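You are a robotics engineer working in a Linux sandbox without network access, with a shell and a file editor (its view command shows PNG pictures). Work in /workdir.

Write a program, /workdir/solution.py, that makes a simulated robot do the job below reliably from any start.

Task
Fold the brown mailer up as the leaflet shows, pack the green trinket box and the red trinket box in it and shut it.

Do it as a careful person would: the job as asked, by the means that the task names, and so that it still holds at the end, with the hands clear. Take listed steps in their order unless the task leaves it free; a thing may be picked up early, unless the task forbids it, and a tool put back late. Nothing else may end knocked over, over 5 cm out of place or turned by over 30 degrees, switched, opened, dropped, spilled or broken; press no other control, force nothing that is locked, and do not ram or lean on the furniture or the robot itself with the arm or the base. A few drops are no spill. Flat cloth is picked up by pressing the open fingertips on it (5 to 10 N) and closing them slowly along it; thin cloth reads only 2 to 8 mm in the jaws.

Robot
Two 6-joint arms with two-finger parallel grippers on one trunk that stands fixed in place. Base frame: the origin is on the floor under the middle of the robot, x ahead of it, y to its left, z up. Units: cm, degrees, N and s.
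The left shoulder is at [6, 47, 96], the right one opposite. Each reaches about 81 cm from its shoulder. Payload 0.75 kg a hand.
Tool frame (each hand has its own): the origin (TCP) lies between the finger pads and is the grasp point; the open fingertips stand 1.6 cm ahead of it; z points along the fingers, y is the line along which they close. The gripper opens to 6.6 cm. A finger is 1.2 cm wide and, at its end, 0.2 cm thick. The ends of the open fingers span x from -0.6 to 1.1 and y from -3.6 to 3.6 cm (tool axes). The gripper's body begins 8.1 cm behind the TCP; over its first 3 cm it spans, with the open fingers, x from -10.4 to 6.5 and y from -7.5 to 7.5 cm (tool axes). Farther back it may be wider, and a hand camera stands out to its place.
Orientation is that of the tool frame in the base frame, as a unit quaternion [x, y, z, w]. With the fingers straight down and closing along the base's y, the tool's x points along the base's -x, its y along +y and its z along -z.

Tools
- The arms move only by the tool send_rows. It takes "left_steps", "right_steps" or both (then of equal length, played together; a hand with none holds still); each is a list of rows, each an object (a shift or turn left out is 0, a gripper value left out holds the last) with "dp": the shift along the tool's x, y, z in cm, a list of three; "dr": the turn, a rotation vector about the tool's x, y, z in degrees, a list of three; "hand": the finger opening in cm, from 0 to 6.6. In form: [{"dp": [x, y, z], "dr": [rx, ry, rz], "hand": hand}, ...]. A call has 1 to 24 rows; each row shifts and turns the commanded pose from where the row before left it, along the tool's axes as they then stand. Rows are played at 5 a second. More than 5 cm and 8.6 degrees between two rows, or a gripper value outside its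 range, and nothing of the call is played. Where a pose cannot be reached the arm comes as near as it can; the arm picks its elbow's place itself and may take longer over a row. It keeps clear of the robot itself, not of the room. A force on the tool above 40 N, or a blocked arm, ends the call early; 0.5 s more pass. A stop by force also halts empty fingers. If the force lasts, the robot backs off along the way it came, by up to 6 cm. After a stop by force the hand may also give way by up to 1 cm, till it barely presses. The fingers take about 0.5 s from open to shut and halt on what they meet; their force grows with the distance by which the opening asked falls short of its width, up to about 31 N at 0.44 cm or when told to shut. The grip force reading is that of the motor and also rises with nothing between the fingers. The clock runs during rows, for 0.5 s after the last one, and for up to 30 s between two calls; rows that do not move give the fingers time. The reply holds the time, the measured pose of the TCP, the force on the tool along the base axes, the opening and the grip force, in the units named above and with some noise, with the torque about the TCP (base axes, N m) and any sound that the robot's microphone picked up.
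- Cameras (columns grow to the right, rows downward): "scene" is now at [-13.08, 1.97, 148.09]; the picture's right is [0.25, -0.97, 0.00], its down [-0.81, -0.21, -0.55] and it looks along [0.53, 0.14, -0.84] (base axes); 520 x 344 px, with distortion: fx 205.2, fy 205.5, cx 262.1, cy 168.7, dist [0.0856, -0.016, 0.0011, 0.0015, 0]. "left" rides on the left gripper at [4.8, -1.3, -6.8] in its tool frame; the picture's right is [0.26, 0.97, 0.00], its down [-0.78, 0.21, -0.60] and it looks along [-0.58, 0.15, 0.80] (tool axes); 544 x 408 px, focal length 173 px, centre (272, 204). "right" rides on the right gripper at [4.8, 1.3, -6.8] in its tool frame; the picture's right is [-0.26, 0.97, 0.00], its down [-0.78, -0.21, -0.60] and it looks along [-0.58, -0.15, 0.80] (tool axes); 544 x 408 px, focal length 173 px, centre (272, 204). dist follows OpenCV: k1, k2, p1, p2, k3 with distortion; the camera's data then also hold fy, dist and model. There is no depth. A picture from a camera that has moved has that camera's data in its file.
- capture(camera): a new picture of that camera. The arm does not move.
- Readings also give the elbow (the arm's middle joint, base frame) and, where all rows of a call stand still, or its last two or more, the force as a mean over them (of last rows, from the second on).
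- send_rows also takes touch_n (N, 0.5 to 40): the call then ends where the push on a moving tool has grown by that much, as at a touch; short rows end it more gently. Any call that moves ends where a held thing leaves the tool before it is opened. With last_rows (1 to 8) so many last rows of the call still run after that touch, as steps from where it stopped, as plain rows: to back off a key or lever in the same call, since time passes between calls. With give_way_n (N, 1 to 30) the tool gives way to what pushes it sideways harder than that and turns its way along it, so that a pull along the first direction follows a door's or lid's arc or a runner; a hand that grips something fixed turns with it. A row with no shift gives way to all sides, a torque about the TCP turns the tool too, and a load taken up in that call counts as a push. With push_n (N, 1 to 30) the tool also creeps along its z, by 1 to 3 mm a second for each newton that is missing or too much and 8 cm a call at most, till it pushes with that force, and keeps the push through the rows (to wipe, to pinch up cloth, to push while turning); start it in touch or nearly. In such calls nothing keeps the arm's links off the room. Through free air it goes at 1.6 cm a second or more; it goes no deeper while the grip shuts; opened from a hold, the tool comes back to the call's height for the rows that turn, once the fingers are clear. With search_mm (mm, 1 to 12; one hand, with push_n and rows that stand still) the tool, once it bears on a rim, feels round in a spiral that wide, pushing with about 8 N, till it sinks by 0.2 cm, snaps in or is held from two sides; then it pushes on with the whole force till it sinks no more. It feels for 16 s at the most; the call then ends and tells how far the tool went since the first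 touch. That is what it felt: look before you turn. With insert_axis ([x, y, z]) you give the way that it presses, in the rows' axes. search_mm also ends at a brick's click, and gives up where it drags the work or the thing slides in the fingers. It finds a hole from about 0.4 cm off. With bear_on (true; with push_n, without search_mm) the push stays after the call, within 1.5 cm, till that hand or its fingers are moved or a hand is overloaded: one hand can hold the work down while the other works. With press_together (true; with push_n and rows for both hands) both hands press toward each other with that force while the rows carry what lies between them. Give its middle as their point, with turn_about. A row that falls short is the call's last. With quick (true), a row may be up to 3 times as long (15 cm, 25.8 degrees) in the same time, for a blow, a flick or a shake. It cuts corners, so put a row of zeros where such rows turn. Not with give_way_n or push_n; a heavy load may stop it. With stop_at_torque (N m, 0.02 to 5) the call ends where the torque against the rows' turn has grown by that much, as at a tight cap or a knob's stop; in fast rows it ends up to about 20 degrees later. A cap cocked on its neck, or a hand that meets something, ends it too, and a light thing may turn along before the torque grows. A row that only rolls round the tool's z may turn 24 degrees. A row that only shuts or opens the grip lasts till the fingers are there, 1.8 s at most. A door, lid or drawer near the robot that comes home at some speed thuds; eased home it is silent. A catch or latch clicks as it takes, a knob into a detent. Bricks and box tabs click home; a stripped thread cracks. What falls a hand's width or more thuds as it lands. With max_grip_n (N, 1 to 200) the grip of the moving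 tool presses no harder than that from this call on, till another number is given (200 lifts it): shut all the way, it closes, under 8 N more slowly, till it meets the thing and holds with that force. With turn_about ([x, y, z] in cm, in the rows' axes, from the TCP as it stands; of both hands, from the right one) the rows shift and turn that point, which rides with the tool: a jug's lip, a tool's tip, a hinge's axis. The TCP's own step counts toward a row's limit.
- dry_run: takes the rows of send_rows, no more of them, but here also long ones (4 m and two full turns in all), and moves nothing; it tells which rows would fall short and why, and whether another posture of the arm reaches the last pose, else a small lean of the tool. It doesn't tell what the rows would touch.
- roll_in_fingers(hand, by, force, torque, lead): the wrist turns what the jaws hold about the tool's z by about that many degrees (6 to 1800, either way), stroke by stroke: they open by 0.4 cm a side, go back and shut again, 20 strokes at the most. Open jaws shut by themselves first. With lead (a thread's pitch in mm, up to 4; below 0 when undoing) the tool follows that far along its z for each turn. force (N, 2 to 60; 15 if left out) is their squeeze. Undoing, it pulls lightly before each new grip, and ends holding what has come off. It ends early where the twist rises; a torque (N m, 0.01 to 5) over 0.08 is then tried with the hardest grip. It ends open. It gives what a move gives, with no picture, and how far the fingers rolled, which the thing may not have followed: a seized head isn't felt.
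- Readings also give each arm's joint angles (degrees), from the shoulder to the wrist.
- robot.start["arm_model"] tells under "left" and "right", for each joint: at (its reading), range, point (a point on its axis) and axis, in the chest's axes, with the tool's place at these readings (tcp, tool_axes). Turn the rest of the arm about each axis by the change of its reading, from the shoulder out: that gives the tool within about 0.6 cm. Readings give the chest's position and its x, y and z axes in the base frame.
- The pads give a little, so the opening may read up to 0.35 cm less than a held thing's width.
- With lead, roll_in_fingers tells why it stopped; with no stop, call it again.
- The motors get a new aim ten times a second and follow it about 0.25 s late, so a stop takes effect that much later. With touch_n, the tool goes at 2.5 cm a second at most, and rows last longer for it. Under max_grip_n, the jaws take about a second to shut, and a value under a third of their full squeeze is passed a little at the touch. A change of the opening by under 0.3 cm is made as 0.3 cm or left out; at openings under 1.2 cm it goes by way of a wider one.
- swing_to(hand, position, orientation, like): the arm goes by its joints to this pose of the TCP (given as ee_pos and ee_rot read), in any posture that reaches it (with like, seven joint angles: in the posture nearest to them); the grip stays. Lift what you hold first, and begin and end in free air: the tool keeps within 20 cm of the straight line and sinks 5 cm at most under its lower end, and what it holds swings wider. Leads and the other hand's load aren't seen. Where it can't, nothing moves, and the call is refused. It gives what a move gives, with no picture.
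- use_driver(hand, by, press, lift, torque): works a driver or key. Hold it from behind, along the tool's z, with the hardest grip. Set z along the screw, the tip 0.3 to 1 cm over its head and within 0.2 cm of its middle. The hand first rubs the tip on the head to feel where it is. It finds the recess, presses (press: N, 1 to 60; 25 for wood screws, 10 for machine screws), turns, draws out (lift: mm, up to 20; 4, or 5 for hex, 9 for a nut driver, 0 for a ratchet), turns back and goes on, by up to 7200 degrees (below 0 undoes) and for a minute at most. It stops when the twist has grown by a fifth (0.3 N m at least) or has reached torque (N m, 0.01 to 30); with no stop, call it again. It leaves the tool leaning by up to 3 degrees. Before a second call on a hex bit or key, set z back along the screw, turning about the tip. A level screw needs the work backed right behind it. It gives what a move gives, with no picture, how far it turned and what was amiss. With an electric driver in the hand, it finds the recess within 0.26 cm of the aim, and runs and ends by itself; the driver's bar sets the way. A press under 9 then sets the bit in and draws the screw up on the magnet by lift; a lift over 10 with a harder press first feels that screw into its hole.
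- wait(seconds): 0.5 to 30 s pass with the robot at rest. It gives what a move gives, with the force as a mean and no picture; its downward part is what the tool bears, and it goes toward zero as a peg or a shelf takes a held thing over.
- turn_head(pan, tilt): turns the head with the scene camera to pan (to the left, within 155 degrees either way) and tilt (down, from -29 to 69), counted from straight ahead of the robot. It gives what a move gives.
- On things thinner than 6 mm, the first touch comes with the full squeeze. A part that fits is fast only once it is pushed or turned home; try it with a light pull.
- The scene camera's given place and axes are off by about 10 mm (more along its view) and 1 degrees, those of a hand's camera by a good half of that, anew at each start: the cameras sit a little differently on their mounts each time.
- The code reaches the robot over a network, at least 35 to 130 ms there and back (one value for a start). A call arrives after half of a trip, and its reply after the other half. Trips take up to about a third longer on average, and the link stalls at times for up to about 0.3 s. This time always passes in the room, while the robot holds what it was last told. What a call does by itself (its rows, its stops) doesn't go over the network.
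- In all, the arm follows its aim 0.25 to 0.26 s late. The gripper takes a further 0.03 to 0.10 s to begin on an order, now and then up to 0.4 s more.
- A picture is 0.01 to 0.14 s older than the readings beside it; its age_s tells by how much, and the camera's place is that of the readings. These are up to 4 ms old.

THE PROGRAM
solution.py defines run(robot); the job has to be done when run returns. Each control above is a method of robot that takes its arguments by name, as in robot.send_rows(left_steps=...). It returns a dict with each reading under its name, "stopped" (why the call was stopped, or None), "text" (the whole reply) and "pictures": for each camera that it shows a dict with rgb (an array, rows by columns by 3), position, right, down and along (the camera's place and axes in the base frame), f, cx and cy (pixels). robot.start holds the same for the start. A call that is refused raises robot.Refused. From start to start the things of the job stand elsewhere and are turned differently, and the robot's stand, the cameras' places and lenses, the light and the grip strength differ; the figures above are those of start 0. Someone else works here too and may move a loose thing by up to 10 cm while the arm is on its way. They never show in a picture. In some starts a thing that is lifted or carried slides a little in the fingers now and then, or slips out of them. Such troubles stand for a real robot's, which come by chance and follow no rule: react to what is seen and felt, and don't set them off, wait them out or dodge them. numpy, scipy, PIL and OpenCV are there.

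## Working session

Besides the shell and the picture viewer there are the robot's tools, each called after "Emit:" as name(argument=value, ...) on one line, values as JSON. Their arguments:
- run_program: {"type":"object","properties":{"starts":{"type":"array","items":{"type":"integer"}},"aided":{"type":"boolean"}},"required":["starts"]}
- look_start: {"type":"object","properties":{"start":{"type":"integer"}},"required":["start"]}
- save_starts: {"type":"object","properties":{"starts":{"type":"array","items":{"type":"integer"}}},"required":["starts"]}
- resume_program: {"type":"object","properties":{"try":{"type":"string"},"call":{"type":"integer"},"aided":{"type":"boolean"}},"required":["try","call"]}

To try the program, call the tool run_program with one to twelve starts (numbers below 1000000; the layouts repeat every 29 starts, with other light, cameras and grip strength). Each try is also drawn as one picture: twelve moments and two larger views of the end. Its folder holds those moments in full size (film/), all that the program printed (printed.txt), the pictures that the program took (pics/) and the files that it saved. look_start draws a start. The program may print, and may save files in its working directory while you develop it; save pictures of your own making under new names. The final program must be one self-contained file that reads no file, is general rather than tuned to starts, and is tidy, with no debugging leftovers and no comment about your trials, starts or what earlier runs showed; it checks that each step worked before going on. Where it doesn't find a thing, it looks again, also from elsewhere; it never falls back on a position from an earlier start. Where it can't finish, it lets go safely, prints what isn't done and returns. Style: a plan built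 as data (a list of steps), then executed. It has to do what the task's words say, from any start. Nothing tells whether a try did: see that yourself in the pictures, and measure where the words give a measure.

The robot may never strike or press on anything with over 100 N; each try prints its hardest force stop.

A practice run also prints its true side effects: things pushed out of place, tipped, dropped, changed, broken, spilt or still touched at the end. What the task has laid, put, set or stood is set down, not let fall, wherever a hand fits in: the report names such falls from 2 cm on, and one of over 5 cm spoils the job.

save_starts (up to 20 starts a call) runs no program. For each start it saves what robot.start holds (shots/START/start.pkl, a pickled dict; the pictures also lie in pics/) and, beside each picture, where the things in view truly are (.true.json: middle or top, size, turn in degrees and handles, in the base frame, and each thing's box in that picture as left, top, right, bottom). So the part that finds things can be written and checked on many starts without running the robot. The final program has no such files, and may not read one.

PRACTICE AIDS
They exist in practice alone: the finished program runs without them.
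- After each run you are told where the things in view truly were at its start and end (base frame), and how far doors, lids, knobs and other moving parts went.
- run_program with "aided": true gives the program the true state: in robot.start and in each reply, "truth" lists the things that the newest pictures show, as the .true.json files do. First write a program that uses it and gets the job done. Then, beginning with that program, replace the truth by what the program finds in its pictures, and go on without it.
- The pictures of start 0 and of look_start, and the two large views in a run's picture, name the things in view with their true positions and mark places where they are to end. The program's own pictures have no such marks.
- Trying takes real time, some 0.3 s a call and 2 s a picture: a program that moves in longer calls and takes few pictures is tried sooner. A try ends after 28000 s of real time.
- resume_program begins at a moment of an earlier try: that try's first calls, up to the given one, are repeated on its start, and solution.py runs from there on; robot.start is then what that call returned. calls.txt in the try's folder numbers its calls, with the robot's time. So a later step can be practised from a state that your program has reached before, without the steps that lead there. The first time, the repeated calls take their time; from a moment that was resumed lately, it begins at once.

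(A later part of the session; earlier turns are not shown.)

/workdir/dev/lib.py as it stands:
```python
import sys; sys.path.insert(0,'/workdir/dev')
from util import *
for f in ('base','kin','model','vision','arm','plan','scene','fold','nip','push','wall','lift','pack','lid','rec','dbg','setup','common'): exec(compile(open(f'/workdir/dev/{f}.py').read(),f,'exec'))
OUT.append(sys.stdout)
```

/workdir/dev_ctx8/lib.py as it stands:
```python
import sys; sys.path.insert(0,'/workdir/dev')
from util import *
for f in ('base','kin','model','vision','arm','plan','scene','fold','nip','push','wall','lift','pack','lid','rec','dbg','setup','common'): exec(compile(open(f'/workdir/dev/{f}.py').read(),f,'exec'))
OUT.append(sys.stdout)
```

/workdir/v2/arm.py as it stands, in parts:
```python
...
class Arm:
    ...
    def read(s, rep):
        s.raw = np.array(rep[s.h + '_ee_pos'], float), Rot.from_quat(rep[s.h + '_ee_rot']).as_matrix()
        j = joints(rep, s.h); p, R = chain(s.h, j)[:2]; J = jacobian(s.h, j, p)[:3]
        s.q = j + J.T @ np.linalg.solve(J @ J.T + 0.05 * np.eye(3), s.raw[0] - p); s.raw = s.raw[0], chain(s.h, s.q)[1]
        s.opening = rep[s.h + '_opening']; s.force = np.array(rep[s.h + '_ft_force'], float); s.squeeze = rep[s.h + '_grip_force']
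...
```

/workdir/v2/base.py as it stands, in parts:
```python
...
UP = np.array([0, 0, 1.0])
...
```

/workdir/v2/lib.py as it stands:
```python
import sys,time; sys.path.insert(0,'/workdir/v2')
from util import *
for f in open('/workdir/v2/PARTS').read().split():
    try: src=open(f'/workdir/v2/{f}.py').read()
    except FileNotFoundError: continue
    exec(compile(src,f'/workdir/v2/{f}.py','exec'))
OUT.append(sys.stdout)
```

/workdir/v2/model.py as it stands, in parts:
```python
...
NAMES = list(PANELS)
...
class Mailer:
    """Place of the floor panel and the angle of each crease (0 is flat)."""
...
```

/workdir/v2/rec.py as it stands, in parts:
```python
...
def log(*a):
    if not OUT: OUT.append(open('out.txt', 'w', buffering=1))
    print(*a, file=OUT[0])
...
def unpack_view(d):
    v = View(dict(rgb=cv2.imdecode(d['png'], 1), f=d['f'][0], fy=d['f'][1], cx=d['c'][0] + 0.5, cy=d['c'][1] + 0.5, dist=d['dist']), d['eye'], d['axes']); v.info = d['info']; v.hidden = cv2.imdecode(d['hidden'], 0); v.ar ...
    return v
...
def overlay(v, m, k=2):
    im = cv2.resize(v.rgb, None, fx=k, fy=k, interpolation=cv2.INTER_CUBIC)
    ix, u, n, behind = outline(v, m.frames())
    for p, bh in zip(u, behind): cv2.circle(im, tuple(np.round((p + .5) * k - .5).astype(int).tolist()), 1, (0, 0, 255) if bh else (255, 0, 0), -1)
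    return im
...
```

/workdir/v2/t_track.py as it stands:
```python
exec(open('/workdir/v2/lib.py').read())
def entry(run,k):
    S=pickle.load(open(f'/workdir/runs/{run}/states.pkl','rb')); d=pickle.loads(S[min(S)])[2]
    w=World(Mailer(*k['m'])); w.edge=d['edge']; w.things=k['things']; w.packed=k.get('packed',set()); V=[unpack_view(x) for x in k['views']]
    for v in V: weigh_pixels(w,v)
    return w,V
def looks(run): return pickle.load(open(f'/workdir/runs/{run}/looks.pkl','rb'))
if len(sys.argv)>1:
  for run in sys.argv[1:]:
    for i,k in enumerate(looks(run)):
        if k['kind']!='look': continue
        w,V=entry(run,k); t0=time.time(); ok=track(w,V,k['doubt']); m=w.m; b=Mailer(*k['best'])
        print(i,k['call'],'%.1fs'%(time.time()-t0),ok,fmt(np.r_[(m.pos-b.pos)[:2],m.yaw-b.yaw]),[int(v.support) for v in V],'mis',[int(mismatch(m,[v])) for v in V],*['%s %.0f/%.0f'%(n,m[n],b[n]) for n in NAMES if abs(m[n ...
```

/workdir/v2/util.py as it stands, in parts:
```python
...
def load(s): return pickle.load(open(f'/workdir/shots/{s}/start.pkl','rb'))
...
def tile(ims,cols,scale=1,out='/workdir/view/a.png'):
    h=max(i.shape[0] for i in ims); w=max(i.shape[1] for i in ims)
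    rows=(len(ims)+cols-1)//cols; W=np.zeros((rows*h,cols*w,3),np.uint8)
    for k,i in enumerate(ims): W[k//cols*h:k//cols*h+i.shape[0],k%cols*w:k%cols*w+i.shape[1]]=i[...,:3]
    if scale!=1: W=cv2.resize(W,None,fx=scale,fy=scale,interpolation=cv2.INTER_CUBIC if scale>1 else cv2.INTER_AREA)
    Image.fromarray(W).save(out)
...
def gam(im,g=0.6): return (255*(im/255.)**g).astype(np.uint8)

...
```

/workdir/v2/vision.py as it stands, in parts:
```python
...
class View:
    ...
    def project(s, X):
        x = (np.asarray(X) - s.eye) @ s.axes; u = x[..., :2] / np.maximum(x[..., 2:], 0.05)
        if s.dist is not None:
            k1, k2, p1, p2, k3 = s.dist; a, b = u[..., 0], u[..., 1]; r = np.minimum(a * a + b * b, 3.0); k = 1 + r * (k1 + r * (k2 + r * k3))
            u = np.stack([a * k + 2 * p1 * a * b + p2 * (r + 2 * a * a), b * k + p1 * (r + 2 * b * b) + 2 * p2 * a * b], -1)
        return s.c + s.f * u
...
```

View /workdir/runs/053_start9/film.png

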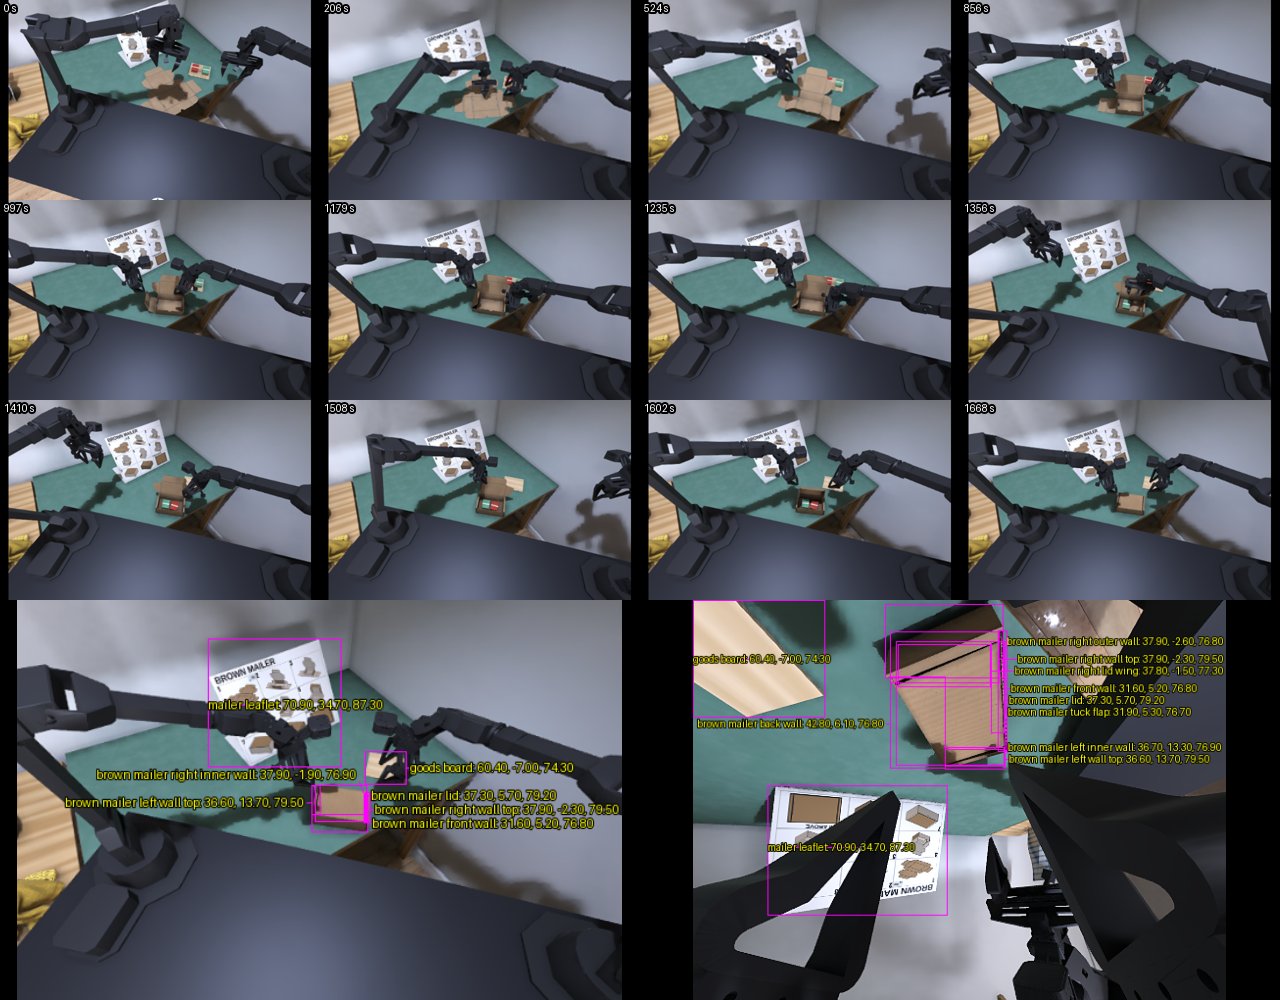

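```bash
cd /workdir; awk '/^## /{on=($0 ~ /roll the|press the/)} on' runs/053_start9/out.txt | sed -E 's/ +/ /g' | grep -v "^ =>" | grep -v TROUBLE | cut -c1-125 | head -120
```

```text
## roll the right inner wall over the ears 485
 plan right cost 1.6 gap 0.76 z[-0.4 0.0 -0.9] x[0.0 1.0 0.0] hold [-8.4 2.4 1.7] z[0.0 0.5 -0.9]
 grip l495 [-8.1 5.6 3.8] e[1 -1 0] F[0 -1 0] o0.2 g33 lbe=90 |35.6 6.8 -92
 f x[0 0 0] l496 [-8.3 5.5 3.8] e[2 -1 1] F[4 5 -1] o0.2 g33 
 f x[0 0 0] l497 [-8.5 5.0 3.8] e[-1 1 1] F[4 5 3] o0.2 g33 B=38 |35.6 7.1 -91
 f x[0 0 -1] l498 [-8.6 4.3 3.6] e[-1 2 2] F[3 4 5] o0.2 g33 B=46 |35.6 7.1 -90
 f x[0 0 -1] l499 [-8.6 3.9 3.4] e[-1 4 4] F[2 5 7] o0.2 g33 B=54
 f x[1 0 -3] l500 [-8.5 3.4 3.2] e[-1 5 7] F[-1 6 9] o0.2 g33 B=62
 f x[2 -1 -6] l501 [-8.5 2.0 1.4] e[-1 -4 -5] F[2 4 21] o0.2 g33 B=92
 hold l504 [-8.7 2.0 1.7] e[-1 -3 -1] F[-2 -2 3] o0.2 g33 B=86
 glance | fit 0.0 -0.1 0.1 [57, 208, 179] 
 plan right cost 6.4 gap -0.54 z[-0.4 0.0 -0.9] x[0.0 1.0 0.0] 
 f x[0 0 0] r511 [17.9 -0.1 5.3] e[1 -1 -1] F[2 -3 1] o5.5 g0 
 f x[0 0 0] r512 [15.0 -0.1 7.1] e[2 -1 0] F[3 -2 2] o5.5 g0 ro=48 rt=32
 f x[-1 1 0] r513 [10.3 -0.3 7.6] e[0 -3 -1] F[5 -2 1] o5.5 g0 lbe=91 ri=9 ro=73 rt=42 |35.4 7.3 -91
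 f x[-1 1 0] r514 [7.9 -0.2 6.7] e[0 -2 0] F[4 -3 2] o5.5 g0 ri=11 ro=86 rt=52
 f x[-2 2 0] r515 [6.3 -0.2 5.3] e[1 -2 -2] F[5 -2 2] o4.7 g0 rfe=94 ri=15 ro=91 rt=68
 f x[-2 2 0] r516 [6.2 -0.2 4.8] e[0 -2 0] F[8 -5 7] o4.7 g2 rbe=94 ri=17 rt=73
 f x[-3 3 -1] r517 [6.1 0.0 4.0] e[-1 0 1] F[6 -3 8] o4.8 g2 rbe=98 rfe=95 ri=23 rt=79
 f x[-3 3 -1] r518 [6.2 0.1 3.1] e[0 1 -1] F[4 -1 5] o4.2 g1 F=83 ri=38 rw=-2 rt=84
 f x[-3 2 0] r519 [6.6 -0.1 2.4] e[0 -1 -2] F[5 -2 3] o3.6 g1 rbe=92 ri=50 rt=89 |35.4 7.2 -92
 f x[-2 2 1] r520 [7.0 -0.1 2.0] e[-1 -1 -2] F[4 -2 3] o2.9 g1 F=84 rbe=89 rfe=89 ri=61 ro=88 rt=92
 squeeze r521 [7.2 -0.1 2.0] e[2 0 -1] F[1 0 2] o1.9 g33 ri=74 rt=89 |35.4 7.4 -92
 rock 8 r522 [8.2 0.1 2.0] e[2 1 1] F[-6 4 3] o1.1 g33 ri=110 rt=67 |35.3 6.9 -90 t1
 rock -3 r523 [8.4 0.1 1.9] e[4 1 0] F[6 -3 8] o0.8 g33 lbe=89 ri=100 ro=90 rt=81 heard: click, click
 open r526 [8.8 -0.2 7.6] e[3 -2 -5] F[0 0 -2] o3.2 g0 F=88 lbe=82 |36.4 6.1 -82 t1
## press the right wall home 534
 plan right cost 0.3 gap 0.86 z[0.0 0.2 -1.0] x[1.0 0.0 0.0] 
 hold r541 [7.6 0.0 5.6] e[0 0 -1] F[0 1 15] o0.0 g26 ri=92 rt=88
 seat r541 [7.6 0.0 5.6] e[0 0 -1] F[0 1 15] o0.0 g26 
## roll the left inner wall over the ears 615
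 plan left cost 1.4 gap 0.88 z[0.3 0.0 -0.9] x[0.0 1.0 0.0] hold [7.9 -2.0 5.8] z[-0.2 0.1 -1.0]
 hold r622 [7.9 -2.1 5.7] e[0 0 0] F[2 -2 16] o0.0 g26 
 glance | fit -0.1 0.1 0.0 [269, 42, 205] lt+5 li-6 rt-6 
 plan left cost 0.9 gap 0.91 z[0.3 0.0 -0.9] x[0.0 1.0 0.0] 
 f x[0 0 0] l630 [-18.0 -1.7 5.7] e[-1 -2 -2] F[-3 -1 1] o5.5 g0 
 f x[0 0 1] l631 [-14.8 -1.7 7.4] e[0 -2 -1] F[-4 -2 1] o5.5 g0 lo=51 lt=32
 f x[0 1 1] l632 [-10.4 -1.8 7.9] e[0 -3 -1] F[-3 -1 1] o5.5 g0 li=8 lo=76 lt=38
 f x[1 1 1] l633 [-8.0 -1.8 6.8] e[0 -3 -1] F[-4 -3 2] o5.5 g0 li=12 lo=88 lt=48
 f x[1 2 1] l634 [-6.9 -1.7 5.4] e[-3 -2 -2] F[-4 -3 4] o5.5 g0 lbe=90 lfe=90 li=14 lo=90 lt=69
 f x[2 3 1] l635 [-6.1 -1.6 5.0] e[0 -1 0] F[-7 -4 5] o4.8 g2 lt=77
 f x[2 3 1] l636 [-6.1 -1.4 4.2] e[0 1 1] F[-2 -1 7] o4.8 g2 lt=86
 f x[2 3 1] l637 [-6.3 -1.4 3.3] e[0 1 -1] F[-5 -2 4] o4.3 g1 li=18 lt=99
 f x[2 3 1] l638 [-6.6 -1.6 2.6] e[1 -1 -1] F[-3 -1 3] o3.6 g1 li=39 lo=89
STOP stopped in row 2 (left hand): the held thing left the tool; the commanded pose is now the measured one []
## roll the left inner wall over the ears 650
 plan left cost 1.6 gap 0.48 z[0.4 0.0 -0.9] x[0.0 1.0 0.0] hold [7.9 -2.0 5.8] z[-0.2 0.1 -1.0]
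 hold r660 [8.2 -2.2 5.6] e[1 0 0] F[-2 2 16] o0.0 g23 |36.5 4.9 -83 t1
 glance | fit -0.1 -0.1 -0.1 [187, 44, 203] rt-8 
 plan left cost 1.2 gap 0.49 z[0.4 0.0 -0.9] x[0.0 1.0 0.0] 
 f x[0 0 0] l669 [-12.0 -1.5 6.7] e[0 0 0] F[-4 -2 2] o5.5 g0 |36.5 4.9 -83 t2
 f x[0 0 0] l670 [-11.0 -1.5 6.8] e[0 0 0] F[-4 -2 0] o5.5 g0 lo=59
 f x[0 0 0] l671 [-9.1 -1.5 6.8] e[0 0 2] F[-4 -2 1] o5.5 g0 lo=68 lt=60
 f x[0 0 -1] l672 [-7.4 -1.5 6.2] e[2 0 2] F[-3 -2 2] o5.5 g0 li=26 lo=72 lt=67
 f x[0 0 -1] l673 [-6.2 -1.5 5.7] e[0 0 1] F[-9 -2 4] o4.8 g3 li=24 lo=90 lt=56 |36.5 4.9 -83
 f x[0 0 -2] l674 [-6.1 -1.4 5.1] e[0 1 3] F[-11 -3 8] o4.8 g4 lfe=91 lt=63
 f x[1 1 -4] l675 [-6.1 -1.3 4.1] e[0 2 1] F[-10 -1 10] o4.8 g4 li=28 lt=74
STOP stopped in row 1 (left hand): the held thing left the tool; the commanded pose is now the measured one []
## roll the left inner wall over the ears 685
 plan left cost 1.7 gap 0.45 z[0.4 0.0 -0.9] x[0.0 1.0 0.0] hold [7.9 -2.0 5.8] z[-0.2 0.1 -1.0]
 hold r692 [8.0 -2.1 5.7] e[0 0 0] F[-1 0 16] o0.0 g22 
 glance | fit 0.0 0.0 0.0 [179, 44, 197] rt-9 
 plan left cost 1.2 gap 0.48 z[0.4 0.0 -0.9] x[0.0 1.0 0.0] 
 f x[0 0 0] l700 [-12.1 -1.7 6.6] e[-2 -2 -2] F[-4 -1 1] o5.5 g0 
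 f x[1 0 0] l701 [-11.1 -1.6 6.9] e[-1 -1 0] F[-3 -3 1] o5.5 g0 lo=55
 f x[1 1 0] l702 [-9.1 -1.5 6.8] e[1 0 1] F[-4 -3 1] o5.5 g0 lo=65 lt=59
 f x[1 1 0] l703 [-7.5 -1.6 6.3] e[1 -1 1] F[-3 -3 2] o5.5 g0 li=26 lo=70 lt=65
 f x[1 1 -1] l704 [-5.9 -1.5 6.5] e[3 0 10] F[-17 -7 20] o4.7 g2 lbe=95 lfe=95 li=24 lo=91 lt=56
STOP stopped in row 2 (left hand): the force on the tool passed its limit at 43 N (the readings are from after the stop); the
## roll the left inner wall over the ears 714
 plan left cost 1.7 gap 0.44 z[0.4 0.0 -0.9] x[0.0 1.0 0.0] hold [7.9 -2.0 5.8] z[-0.2 0.1 -1.0]
 hold r723 [8.0 -2.2 5.7] e[1 0 0] F[2 0 17] o0.0 g26 |36.8 5.0 -86 t1
 glance | fit 0.0 -0.1 0.1 [187, 43, 203] rt-8 
 plan left cost 1.3 gap 0.46 z[0.4 0.0 -0.9] x[0.0 1.0 0.0] 
 f x[0 0 0] l731 [-12.1 -1.7 6.5] e[-2 -2 -2] F[-3 -2 2] o5.5 g0 
 f x[0 0 1] l732 [-11.1 -1.6 6.8] e[-2 -1 -1] F[-3 -3 1] o5.5 g0 lo=57 |36.8 5.0 -86
 f x[1 1 1] l733 [-9.1 -1.5 6.6] e[0 0 0] F[-4 -2 1] o5.5 g0 lo=67 lt=60
 f x[1 1 1] l734 [-7.4 -1.5 6.1] e[1 0 1] F[-4 -2 1] o5.5 g0 li=26 lo=73 lt=64
 f x[1 1 1] l735 [-6.2 -1.5 5.7] e[0 0 2] F[-10 -5 5] o4.8 g2 lfe=90 li=24 lo=90 lt=56
 f x[1 1 0] l736 [-6.2 -1.4 4.9] e[0 1 2] F[-10 -3 7] o4.8 g2 li=26 lt=64
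 f x[2 1 -1] l737 [-6.1 -1.4 4.0] e[0 1 1] F[-9 -1 8] o4.8 g2 li=29 lt=74
STOP stopped in row 1 (left hand): the held thing left the tool; the commanded pose is now the measured one []
## roll the left inner wall over the ears 747
 plan left cost 1.7 gap 0.45 z[0.4 0.0 -0.9] x[0.0 1.0 0.0] hold [7.9 -2.0 5.8] z[-0.2 0.1 -1.0]
 hold r754 [7.9 -2.1 5.7] e[0 0 0] F[-1 0 15] o0.0 g26 
 glance | fit 0.0 0.1 -0.1 [185, 47, 196] rt-10 
 plan left cost 1.2 gap 0.49 z[0.4 0.0 -0.9] x[0.0 1.0 0.0] 
 f x[0 0 0] l760 [-12.2 -1.7 6.8] e[-3 -2 -1] F[-2 -3 0] o5.5 g0 
 f x[1 1 -1] l761 [-11.2 -1.6 6.9] e[-2 -1 -1] F[-3 -2 1] o5.5 g0 lo=55
 f x[2 2 -1] l762 [-9.2 -1.6 6.8] e[0 -1 0] F[-3 -2 1] o5.5 g0 lo=65 lt=59
 f x[2 2 -1] l763 [-7.5 -1.6 6.3] e[1 -1 1] F[-3 -2 1] o5.5 g0 li=26 lo=72 lt=64
 f x[2 2 -1] l764 [-6.1 -1.6 5.7] e[0 -1 2] F[-10 -4 4] o4.7 g2 lbe=90 lfe=91 lo=90 lt=56
 f x[2 2 -2] l765 [-6.1 -1.5 5.0] e[0 0 2] F[-8 -4 6] o4.7 g2 lt=64
 f x[3 2 -3] l766 [-6.2 -1.3 3.9] e[0 2 0] F[-3 0 5] o4.7 g1 li=29 lt=76
 f x[3 2 -3] l767 [-6.3 -1.4 3.2] e[0 1 -1] F[-5 -2 4] o4.2 g2 li=34 lt=87
 f x[2 1 -2] l768 [-6.5 -1.6 2.5] e[2 -1 -2] F[-3 -1 3] o3.6 g0 li=40 lo=88 lt=98 |36.8 4.7 -86
 f x[1 1 -1] l769 [-7.0 -1.6 2.0] e[1 -1 -1] F[-3 -2 3] o2.8 g1 li=55 lo=90 lt=99
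 squeeze l770 [-7.1 -1.6 2.0] e[-1 0 -1] F[1 0 2] o2.1 g33 li=62 lo=89 lt=98
 rock 8 l771 [-7.7 -1.6 2.1] e[3 -1 1] F[9 5 0] o1.2 g33 li=105 lt=70 |36.8 4.9 -86
 rock -3 l772 [-8.1 -1.7 2.0] e[-1 -2 0] F[-3 -3 5] o0.8 g33 li=104 lt=77 |36.6 5.1 -87
 open l775 [-8.6 -1.7 8.1] e[-4 0 -3] F[0 0 -2] o3.2 g0 li=100 lt=80
## press the left wall home 782
 plan left cost 0.5 gap 0.67 z[0.0 0.2 -1.0] x[-1.0 0.0 0.0] 
 hold l793 [-7.8 -0.1 5.7] e[0 0 -1] F[1 1 20] o0.0 g22 B=89 li=90 lt=90 heard: click, click
 seat l793 [-7.8 -0.1 5.7] e[0 0 -1] F[1 1 20] o0.0 g22 
```

```bash
cd /workdir; cat > /tmp/v.py <<'EOF'
import sys; a=sys.argv[1:]; sys.argv=sys.argv[:1]
exec(open('/workdir/v2/t_track.py').read())
run=a[0]; L=looks(run); ims=[]
for c in a[1:]:
    k=min([k for k in L if k['kind']!='still'],key=lambda k:abs(k['call']-int(c))); m=Mailer(*k.get('got',k['m']))
    print(k['kind'],k['call'],*['%s=%.0f'%(n,m[n]) for n in NAMES if abs(m[n])>2])
    for x in k['views']:
        v=unpack_view(x); im=overlay(v,m,2); c0=np.clip(v.project(m.pos+3*UP)*2,[260,220],[im.shape[1]-260,im.shape[0]-220]).astype(int); ims.append(gam(im[c0[1]-220:c0[1]+220,c0[0]-260:c0[0]+260],0.7))
tile(ims,3,0.85)
EOF
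python3 /tmp/v.py 053_start9 974 1016
```

```text
look 975 F=98 B=91 L=19 T=32 lfe=89 lbe=109 lo=90 lt=97 li=89 lw=91 rfe=101 rbe=108 ro=89 rt=89 ri=91 rw=91
look 1016 F=90 B=92 L=87 T=89 lfe=89 lbe=109 lo=90 lt=97 li=90 lw=91 rfe=101 rbe=108 ro=89 rt=89 ri=91 rw=91
```

View /workdir/view/a.png

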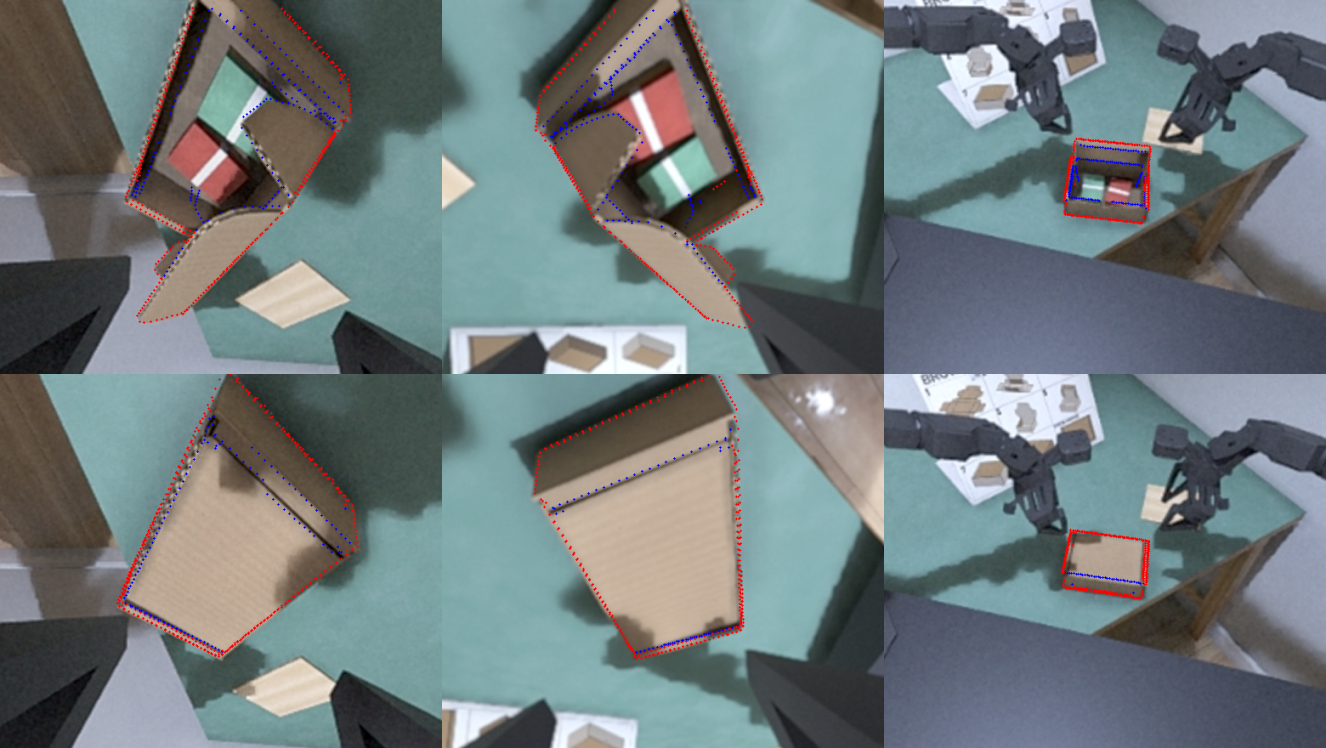

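```bash
cd /workdir; awk '/^## /{on=($0 ~ /pack the|shut the lid|tuck/)} on' runs/053_start9/out.txt | sed -E 's/ +/ /g' | grep -v "^ =>" | cut -c1-125; ls runs/053_start9/pics | grep png | tr '\n' ' ' | cut -c1-100; cat > /tmp/p.py <<'EOF'
exec(open('/workdir/v2/lib.py').read())
L=pickle.load(open('/workdir/runs/053_start9/log.pkl','rb'))
fs=sorted(glob.glob('/workdir/runs/053_start9/pics/*.png')); print(len(fs)); print([f.split('/')[-1] for f in fs][75:100])
EOF
python3 /tmp/p.py
```

```text
## pack the nearer trinket box 799
 trinket green 1.81 err [-0.1 -0.1 0.0] 1 in mailer 17.1 22.8 1.6 -4 tilt 0
 plan right cost 4.4 gap -0.05 z[0.0 0.3 -0.9] x[0.1 0.9 0.3] 
 grip r813 [17.3 23.4 1.7] e[0 2 1] F[-5 5 -2] o4.2 g17 
 over r819 [-2.7 -0.7 8.4] e[0 0 -1] F[-4 1 -1] o4.2 g17 
 down r822 [-2.7 0.9 1.4] e[0 1 1] F[6 -4 6] o4.2 g18 
 trinket green 1.80 err [0.0 0.0 0.0] -0 in mailer -2.8 0.2 1.3 -1 tilt 0
 mis [44, 28, 31] 3
## pack the other trinket box 834
 trinket red 1.84 err [0.0 0.0 0.0] 1 in mailer 9.8 23.4 1.6 -4 tilt 0
 plan right cost 6.0 gap -0.14 z[-0.2 0.5 -0.8] x[0.1 -0.8 -0.6] 
 grip r846 [9.7 24.5 1.8] e[0 2 2] F[-5 7 -2] o4.7 g18 
 over r852 [2.8 -0.4 8.4] e[1 -1 0] F[2 0 -2] o4.7 g17 
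 down r859 [2.4 1.1 1.8] e[-3 0 5] F[5 -4 7] o4.6 g19 |36.6 5.5 -88
 trinket red 1.88 err [0.2 0.2 0.0] 0 in mailer 2.4 0.1 1.3 -10 tilt 0
 mis [47, 30, 30] 3
## fold the tuck flap 947
 plan left cost 0.5 gap 0.79 z[0.2 0.0 -1.0] x[-1.0 0.0 -0.2] 
 grip l955 [2.9 5.8 18.2] e[-1 1 -1] F[7 5 2] o0.2 g33 |36.7 5.3 -84
 f x[0 0 0] l956 [2.9 5.7 18.2] e[-1 0 -1] F[1 0 3] o0.2 g33 
 f x[0 0 0] l957 [3.0 4.2 18.1] e[0 -1 -1] F[6 2 5] o0.2 g33 L=6 T=9
 f x[0 0 0] l958 [2.9 3.1 17.9] e[-1 -1 -1] F[5 1 4] o0.2 g33 L=10 T=20
 f x[0 0 0] l959 [2.8 3.1 17.6] e[-2 2 -1] F[0 -2 6] o0.2 g33 T=35 |37.2 5.6 -84
 f x[0 0 0] l960 [2.8 2.8 17.1] e[-2 2 -1] F[1 -1 7] o0.2 g33 T=51 |37.2 5.6 -83
 f x[0 0 0] l961 [2.8 2.6 16.7] e[-2 2 -1] F[2 -1 8] o0.2 g33 T=67
 f x[0 0 0] l962 [2.8 2.5 16.3] e[-2 2 0] F[-2 0 7] o0.2 g33 T=80 |37.2 5.6 -84
 f x[0 0 0] l963 [2.8 0.5 15.8] e[-2 3 -1] F[4 0 0] o0.2 g32 B=92 L=19 T=68 |37.2 5.6 -83
 f x[0 0 0] l964 [2.8 -1.4 15.1] e[-2 5 1] F[4 2 0] o0.2 g32 L=29 T=55
 f x[0 0 0] l965 [2.9 -3.5 13.5] e[-1 2 -1] F[-2 1 3] o0.2 g33 L=42 T=41 |37.1 5.6 -84 t1
 f x[0 0 0] l966 [2.8 -1.3 15.5] e[-2 2 -2] F[0 -1 0] o0.2 g33 L=30 T=37 |37.1 5.7 -83
 f x[0 0 0] l967 [2.7 1.2 16.9] e[-3 2 -2] F[0 -1 2] o0.2 g33 L=22 T=34 |37.1 5.7 -83 t3
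 mis [35, 33, 30] 3
## shut the lid 975
 plan left cost 3.3 gap 0.35 z[0.0 0.0 -1.0] x[0.0 -1.0 0.0] hold [2.0 3.6 6.5] z[-0.7 0.0 -0.7]
 f x[0 0 0] l985 [0.0 -0.2 17.9] e[0 1 -1] F[2 1 0] o0.0 g26 
 f x[0 0 1] l986 [0.1 -1.6 17.5] e[1 0 1] F[7 5 0] o0.0 g26 L=24 T=35
 f x[-1 -1 0] l987 [0.0 -2.7 16.5] e[0 1 1] F[7 3 1] o0.0 g26 L=28 T=41
 f x[-1 -1 0] l988 [0.0 -3.7 15.5] e[0 1 1] F[6 3 2] o0.0 g26 L=34 T=43
 f x[-1 -1 0] l989 [0.0 -4.5 14.4] e[0 1 -1] F[6 4 1] o0.0 g26 L=38 T=49
 f x[-1 -1 0] l990 [0.0 -5.4 13.4] e[0 1 1] F[4 2 0] o0.0 g26 L=43
 anchor r1000 [1.9 4.4 7.3] e[-1 0 -1] F[-5 7 -1] o0.0 g26 |36.9 5.7 -83
 f x[-1 -1 0] l1001 [0.0 -5.2 11.7] e[0 3 2] F[6 -3 2] o0.0 g26 L=45 T=80 |37.0 5.7 -84
 f x[-1 -2 0] l1002 [-0.2 -5.2 10.2] e[-2 3 -2] F[0 -5 5] o0.0 g26 L=51 T=90 |37.3 5.8 -85
 f x[-1 -2 0] l1003 [0.0 -5.0 9.3] e[0 2 0] F[1 -4 4] o0.0 g26 L=55 T=101
 f x[-2 -2 1] l1004 [0.0 -4.8 8.2] e[0 3 -1] F[1 -4 2] o0.0 g26 T=113
 f x[-2 -2 1] l1005 [-0.2 -4.4 7.4] e[-2 7 1] F[1 -3 3] o0.0 g26 T=120
 f x[-1 -3 1] l1006 [-0.2 -4.5 6.3] e[-2 8 0] F[0 -2 2] o0.0 g26 L=61 T=122
 f x[-1 -3 1] l1007 [-0.1 -4.6 5.5] e[-1 8 1] F[0 -2 2] o0.0 g26 L=68
 away l1008 [0.1 -8.4 9.4] e[2 1 1] F[3 1 -2] o0.0 g26 L=83 T=96
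 press r1009 [2.1 3.4 5.7] e[0 -1 -1] F[-1 1 22] o0.0 g26 L=91 T=90
END calls 601 real 1808 s cpu 170 s
1019_left.png 1020_right.png 1021_scene.png 1025_scene.png 1060_left.png 1061_right.png 1062_scene.p
122
['793_scene.png', '797_scene.png', '801_left.png', '802_right.png', '803_scene.png', '826_left.png', '827_right.png', '828_scene.png', '835_scene.png', '843_left.png', '844_right.png', '845_scene.png', '847_right.png', '848_scene.png', '854_scene.png', '855_right.png', '866_right.png', '874_right.png', '875_scene.png', '878_left.png', '879_right.png', '880_scene.png', '882_right.png', '883_scene.png', '888_scene.png']
```

```bash
cd /workdir; cat > /tmp/p.py <<'EOF'
exec(open('/workdir/v2/lib.py').read())
fs=sorted(glob.glob('/workdir/runs/053_start9/pics/8[4-9]*_right.png')+glob.glob('/workdir/runs/053_start9/pics/9[01]*_right.png')); print([f.split('/')[-1] for f in fs])
tile([gam(np.array(Image.open(f).convert('RGB')),0.8) for f in fs if f.split('/')[-1][:3] in ('847','855','866','882','889','900','899','901')][:6],3,0.75)
EOF
python3 /tmp/p.py
```

```text
['844_right.png', '847_right.png', '855_right.png', '866_right.png', '874_right.png', '879_right.png', '882_right.png', '889_right.png', '899_right.png', '910_right.png', '915_right.png']
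```

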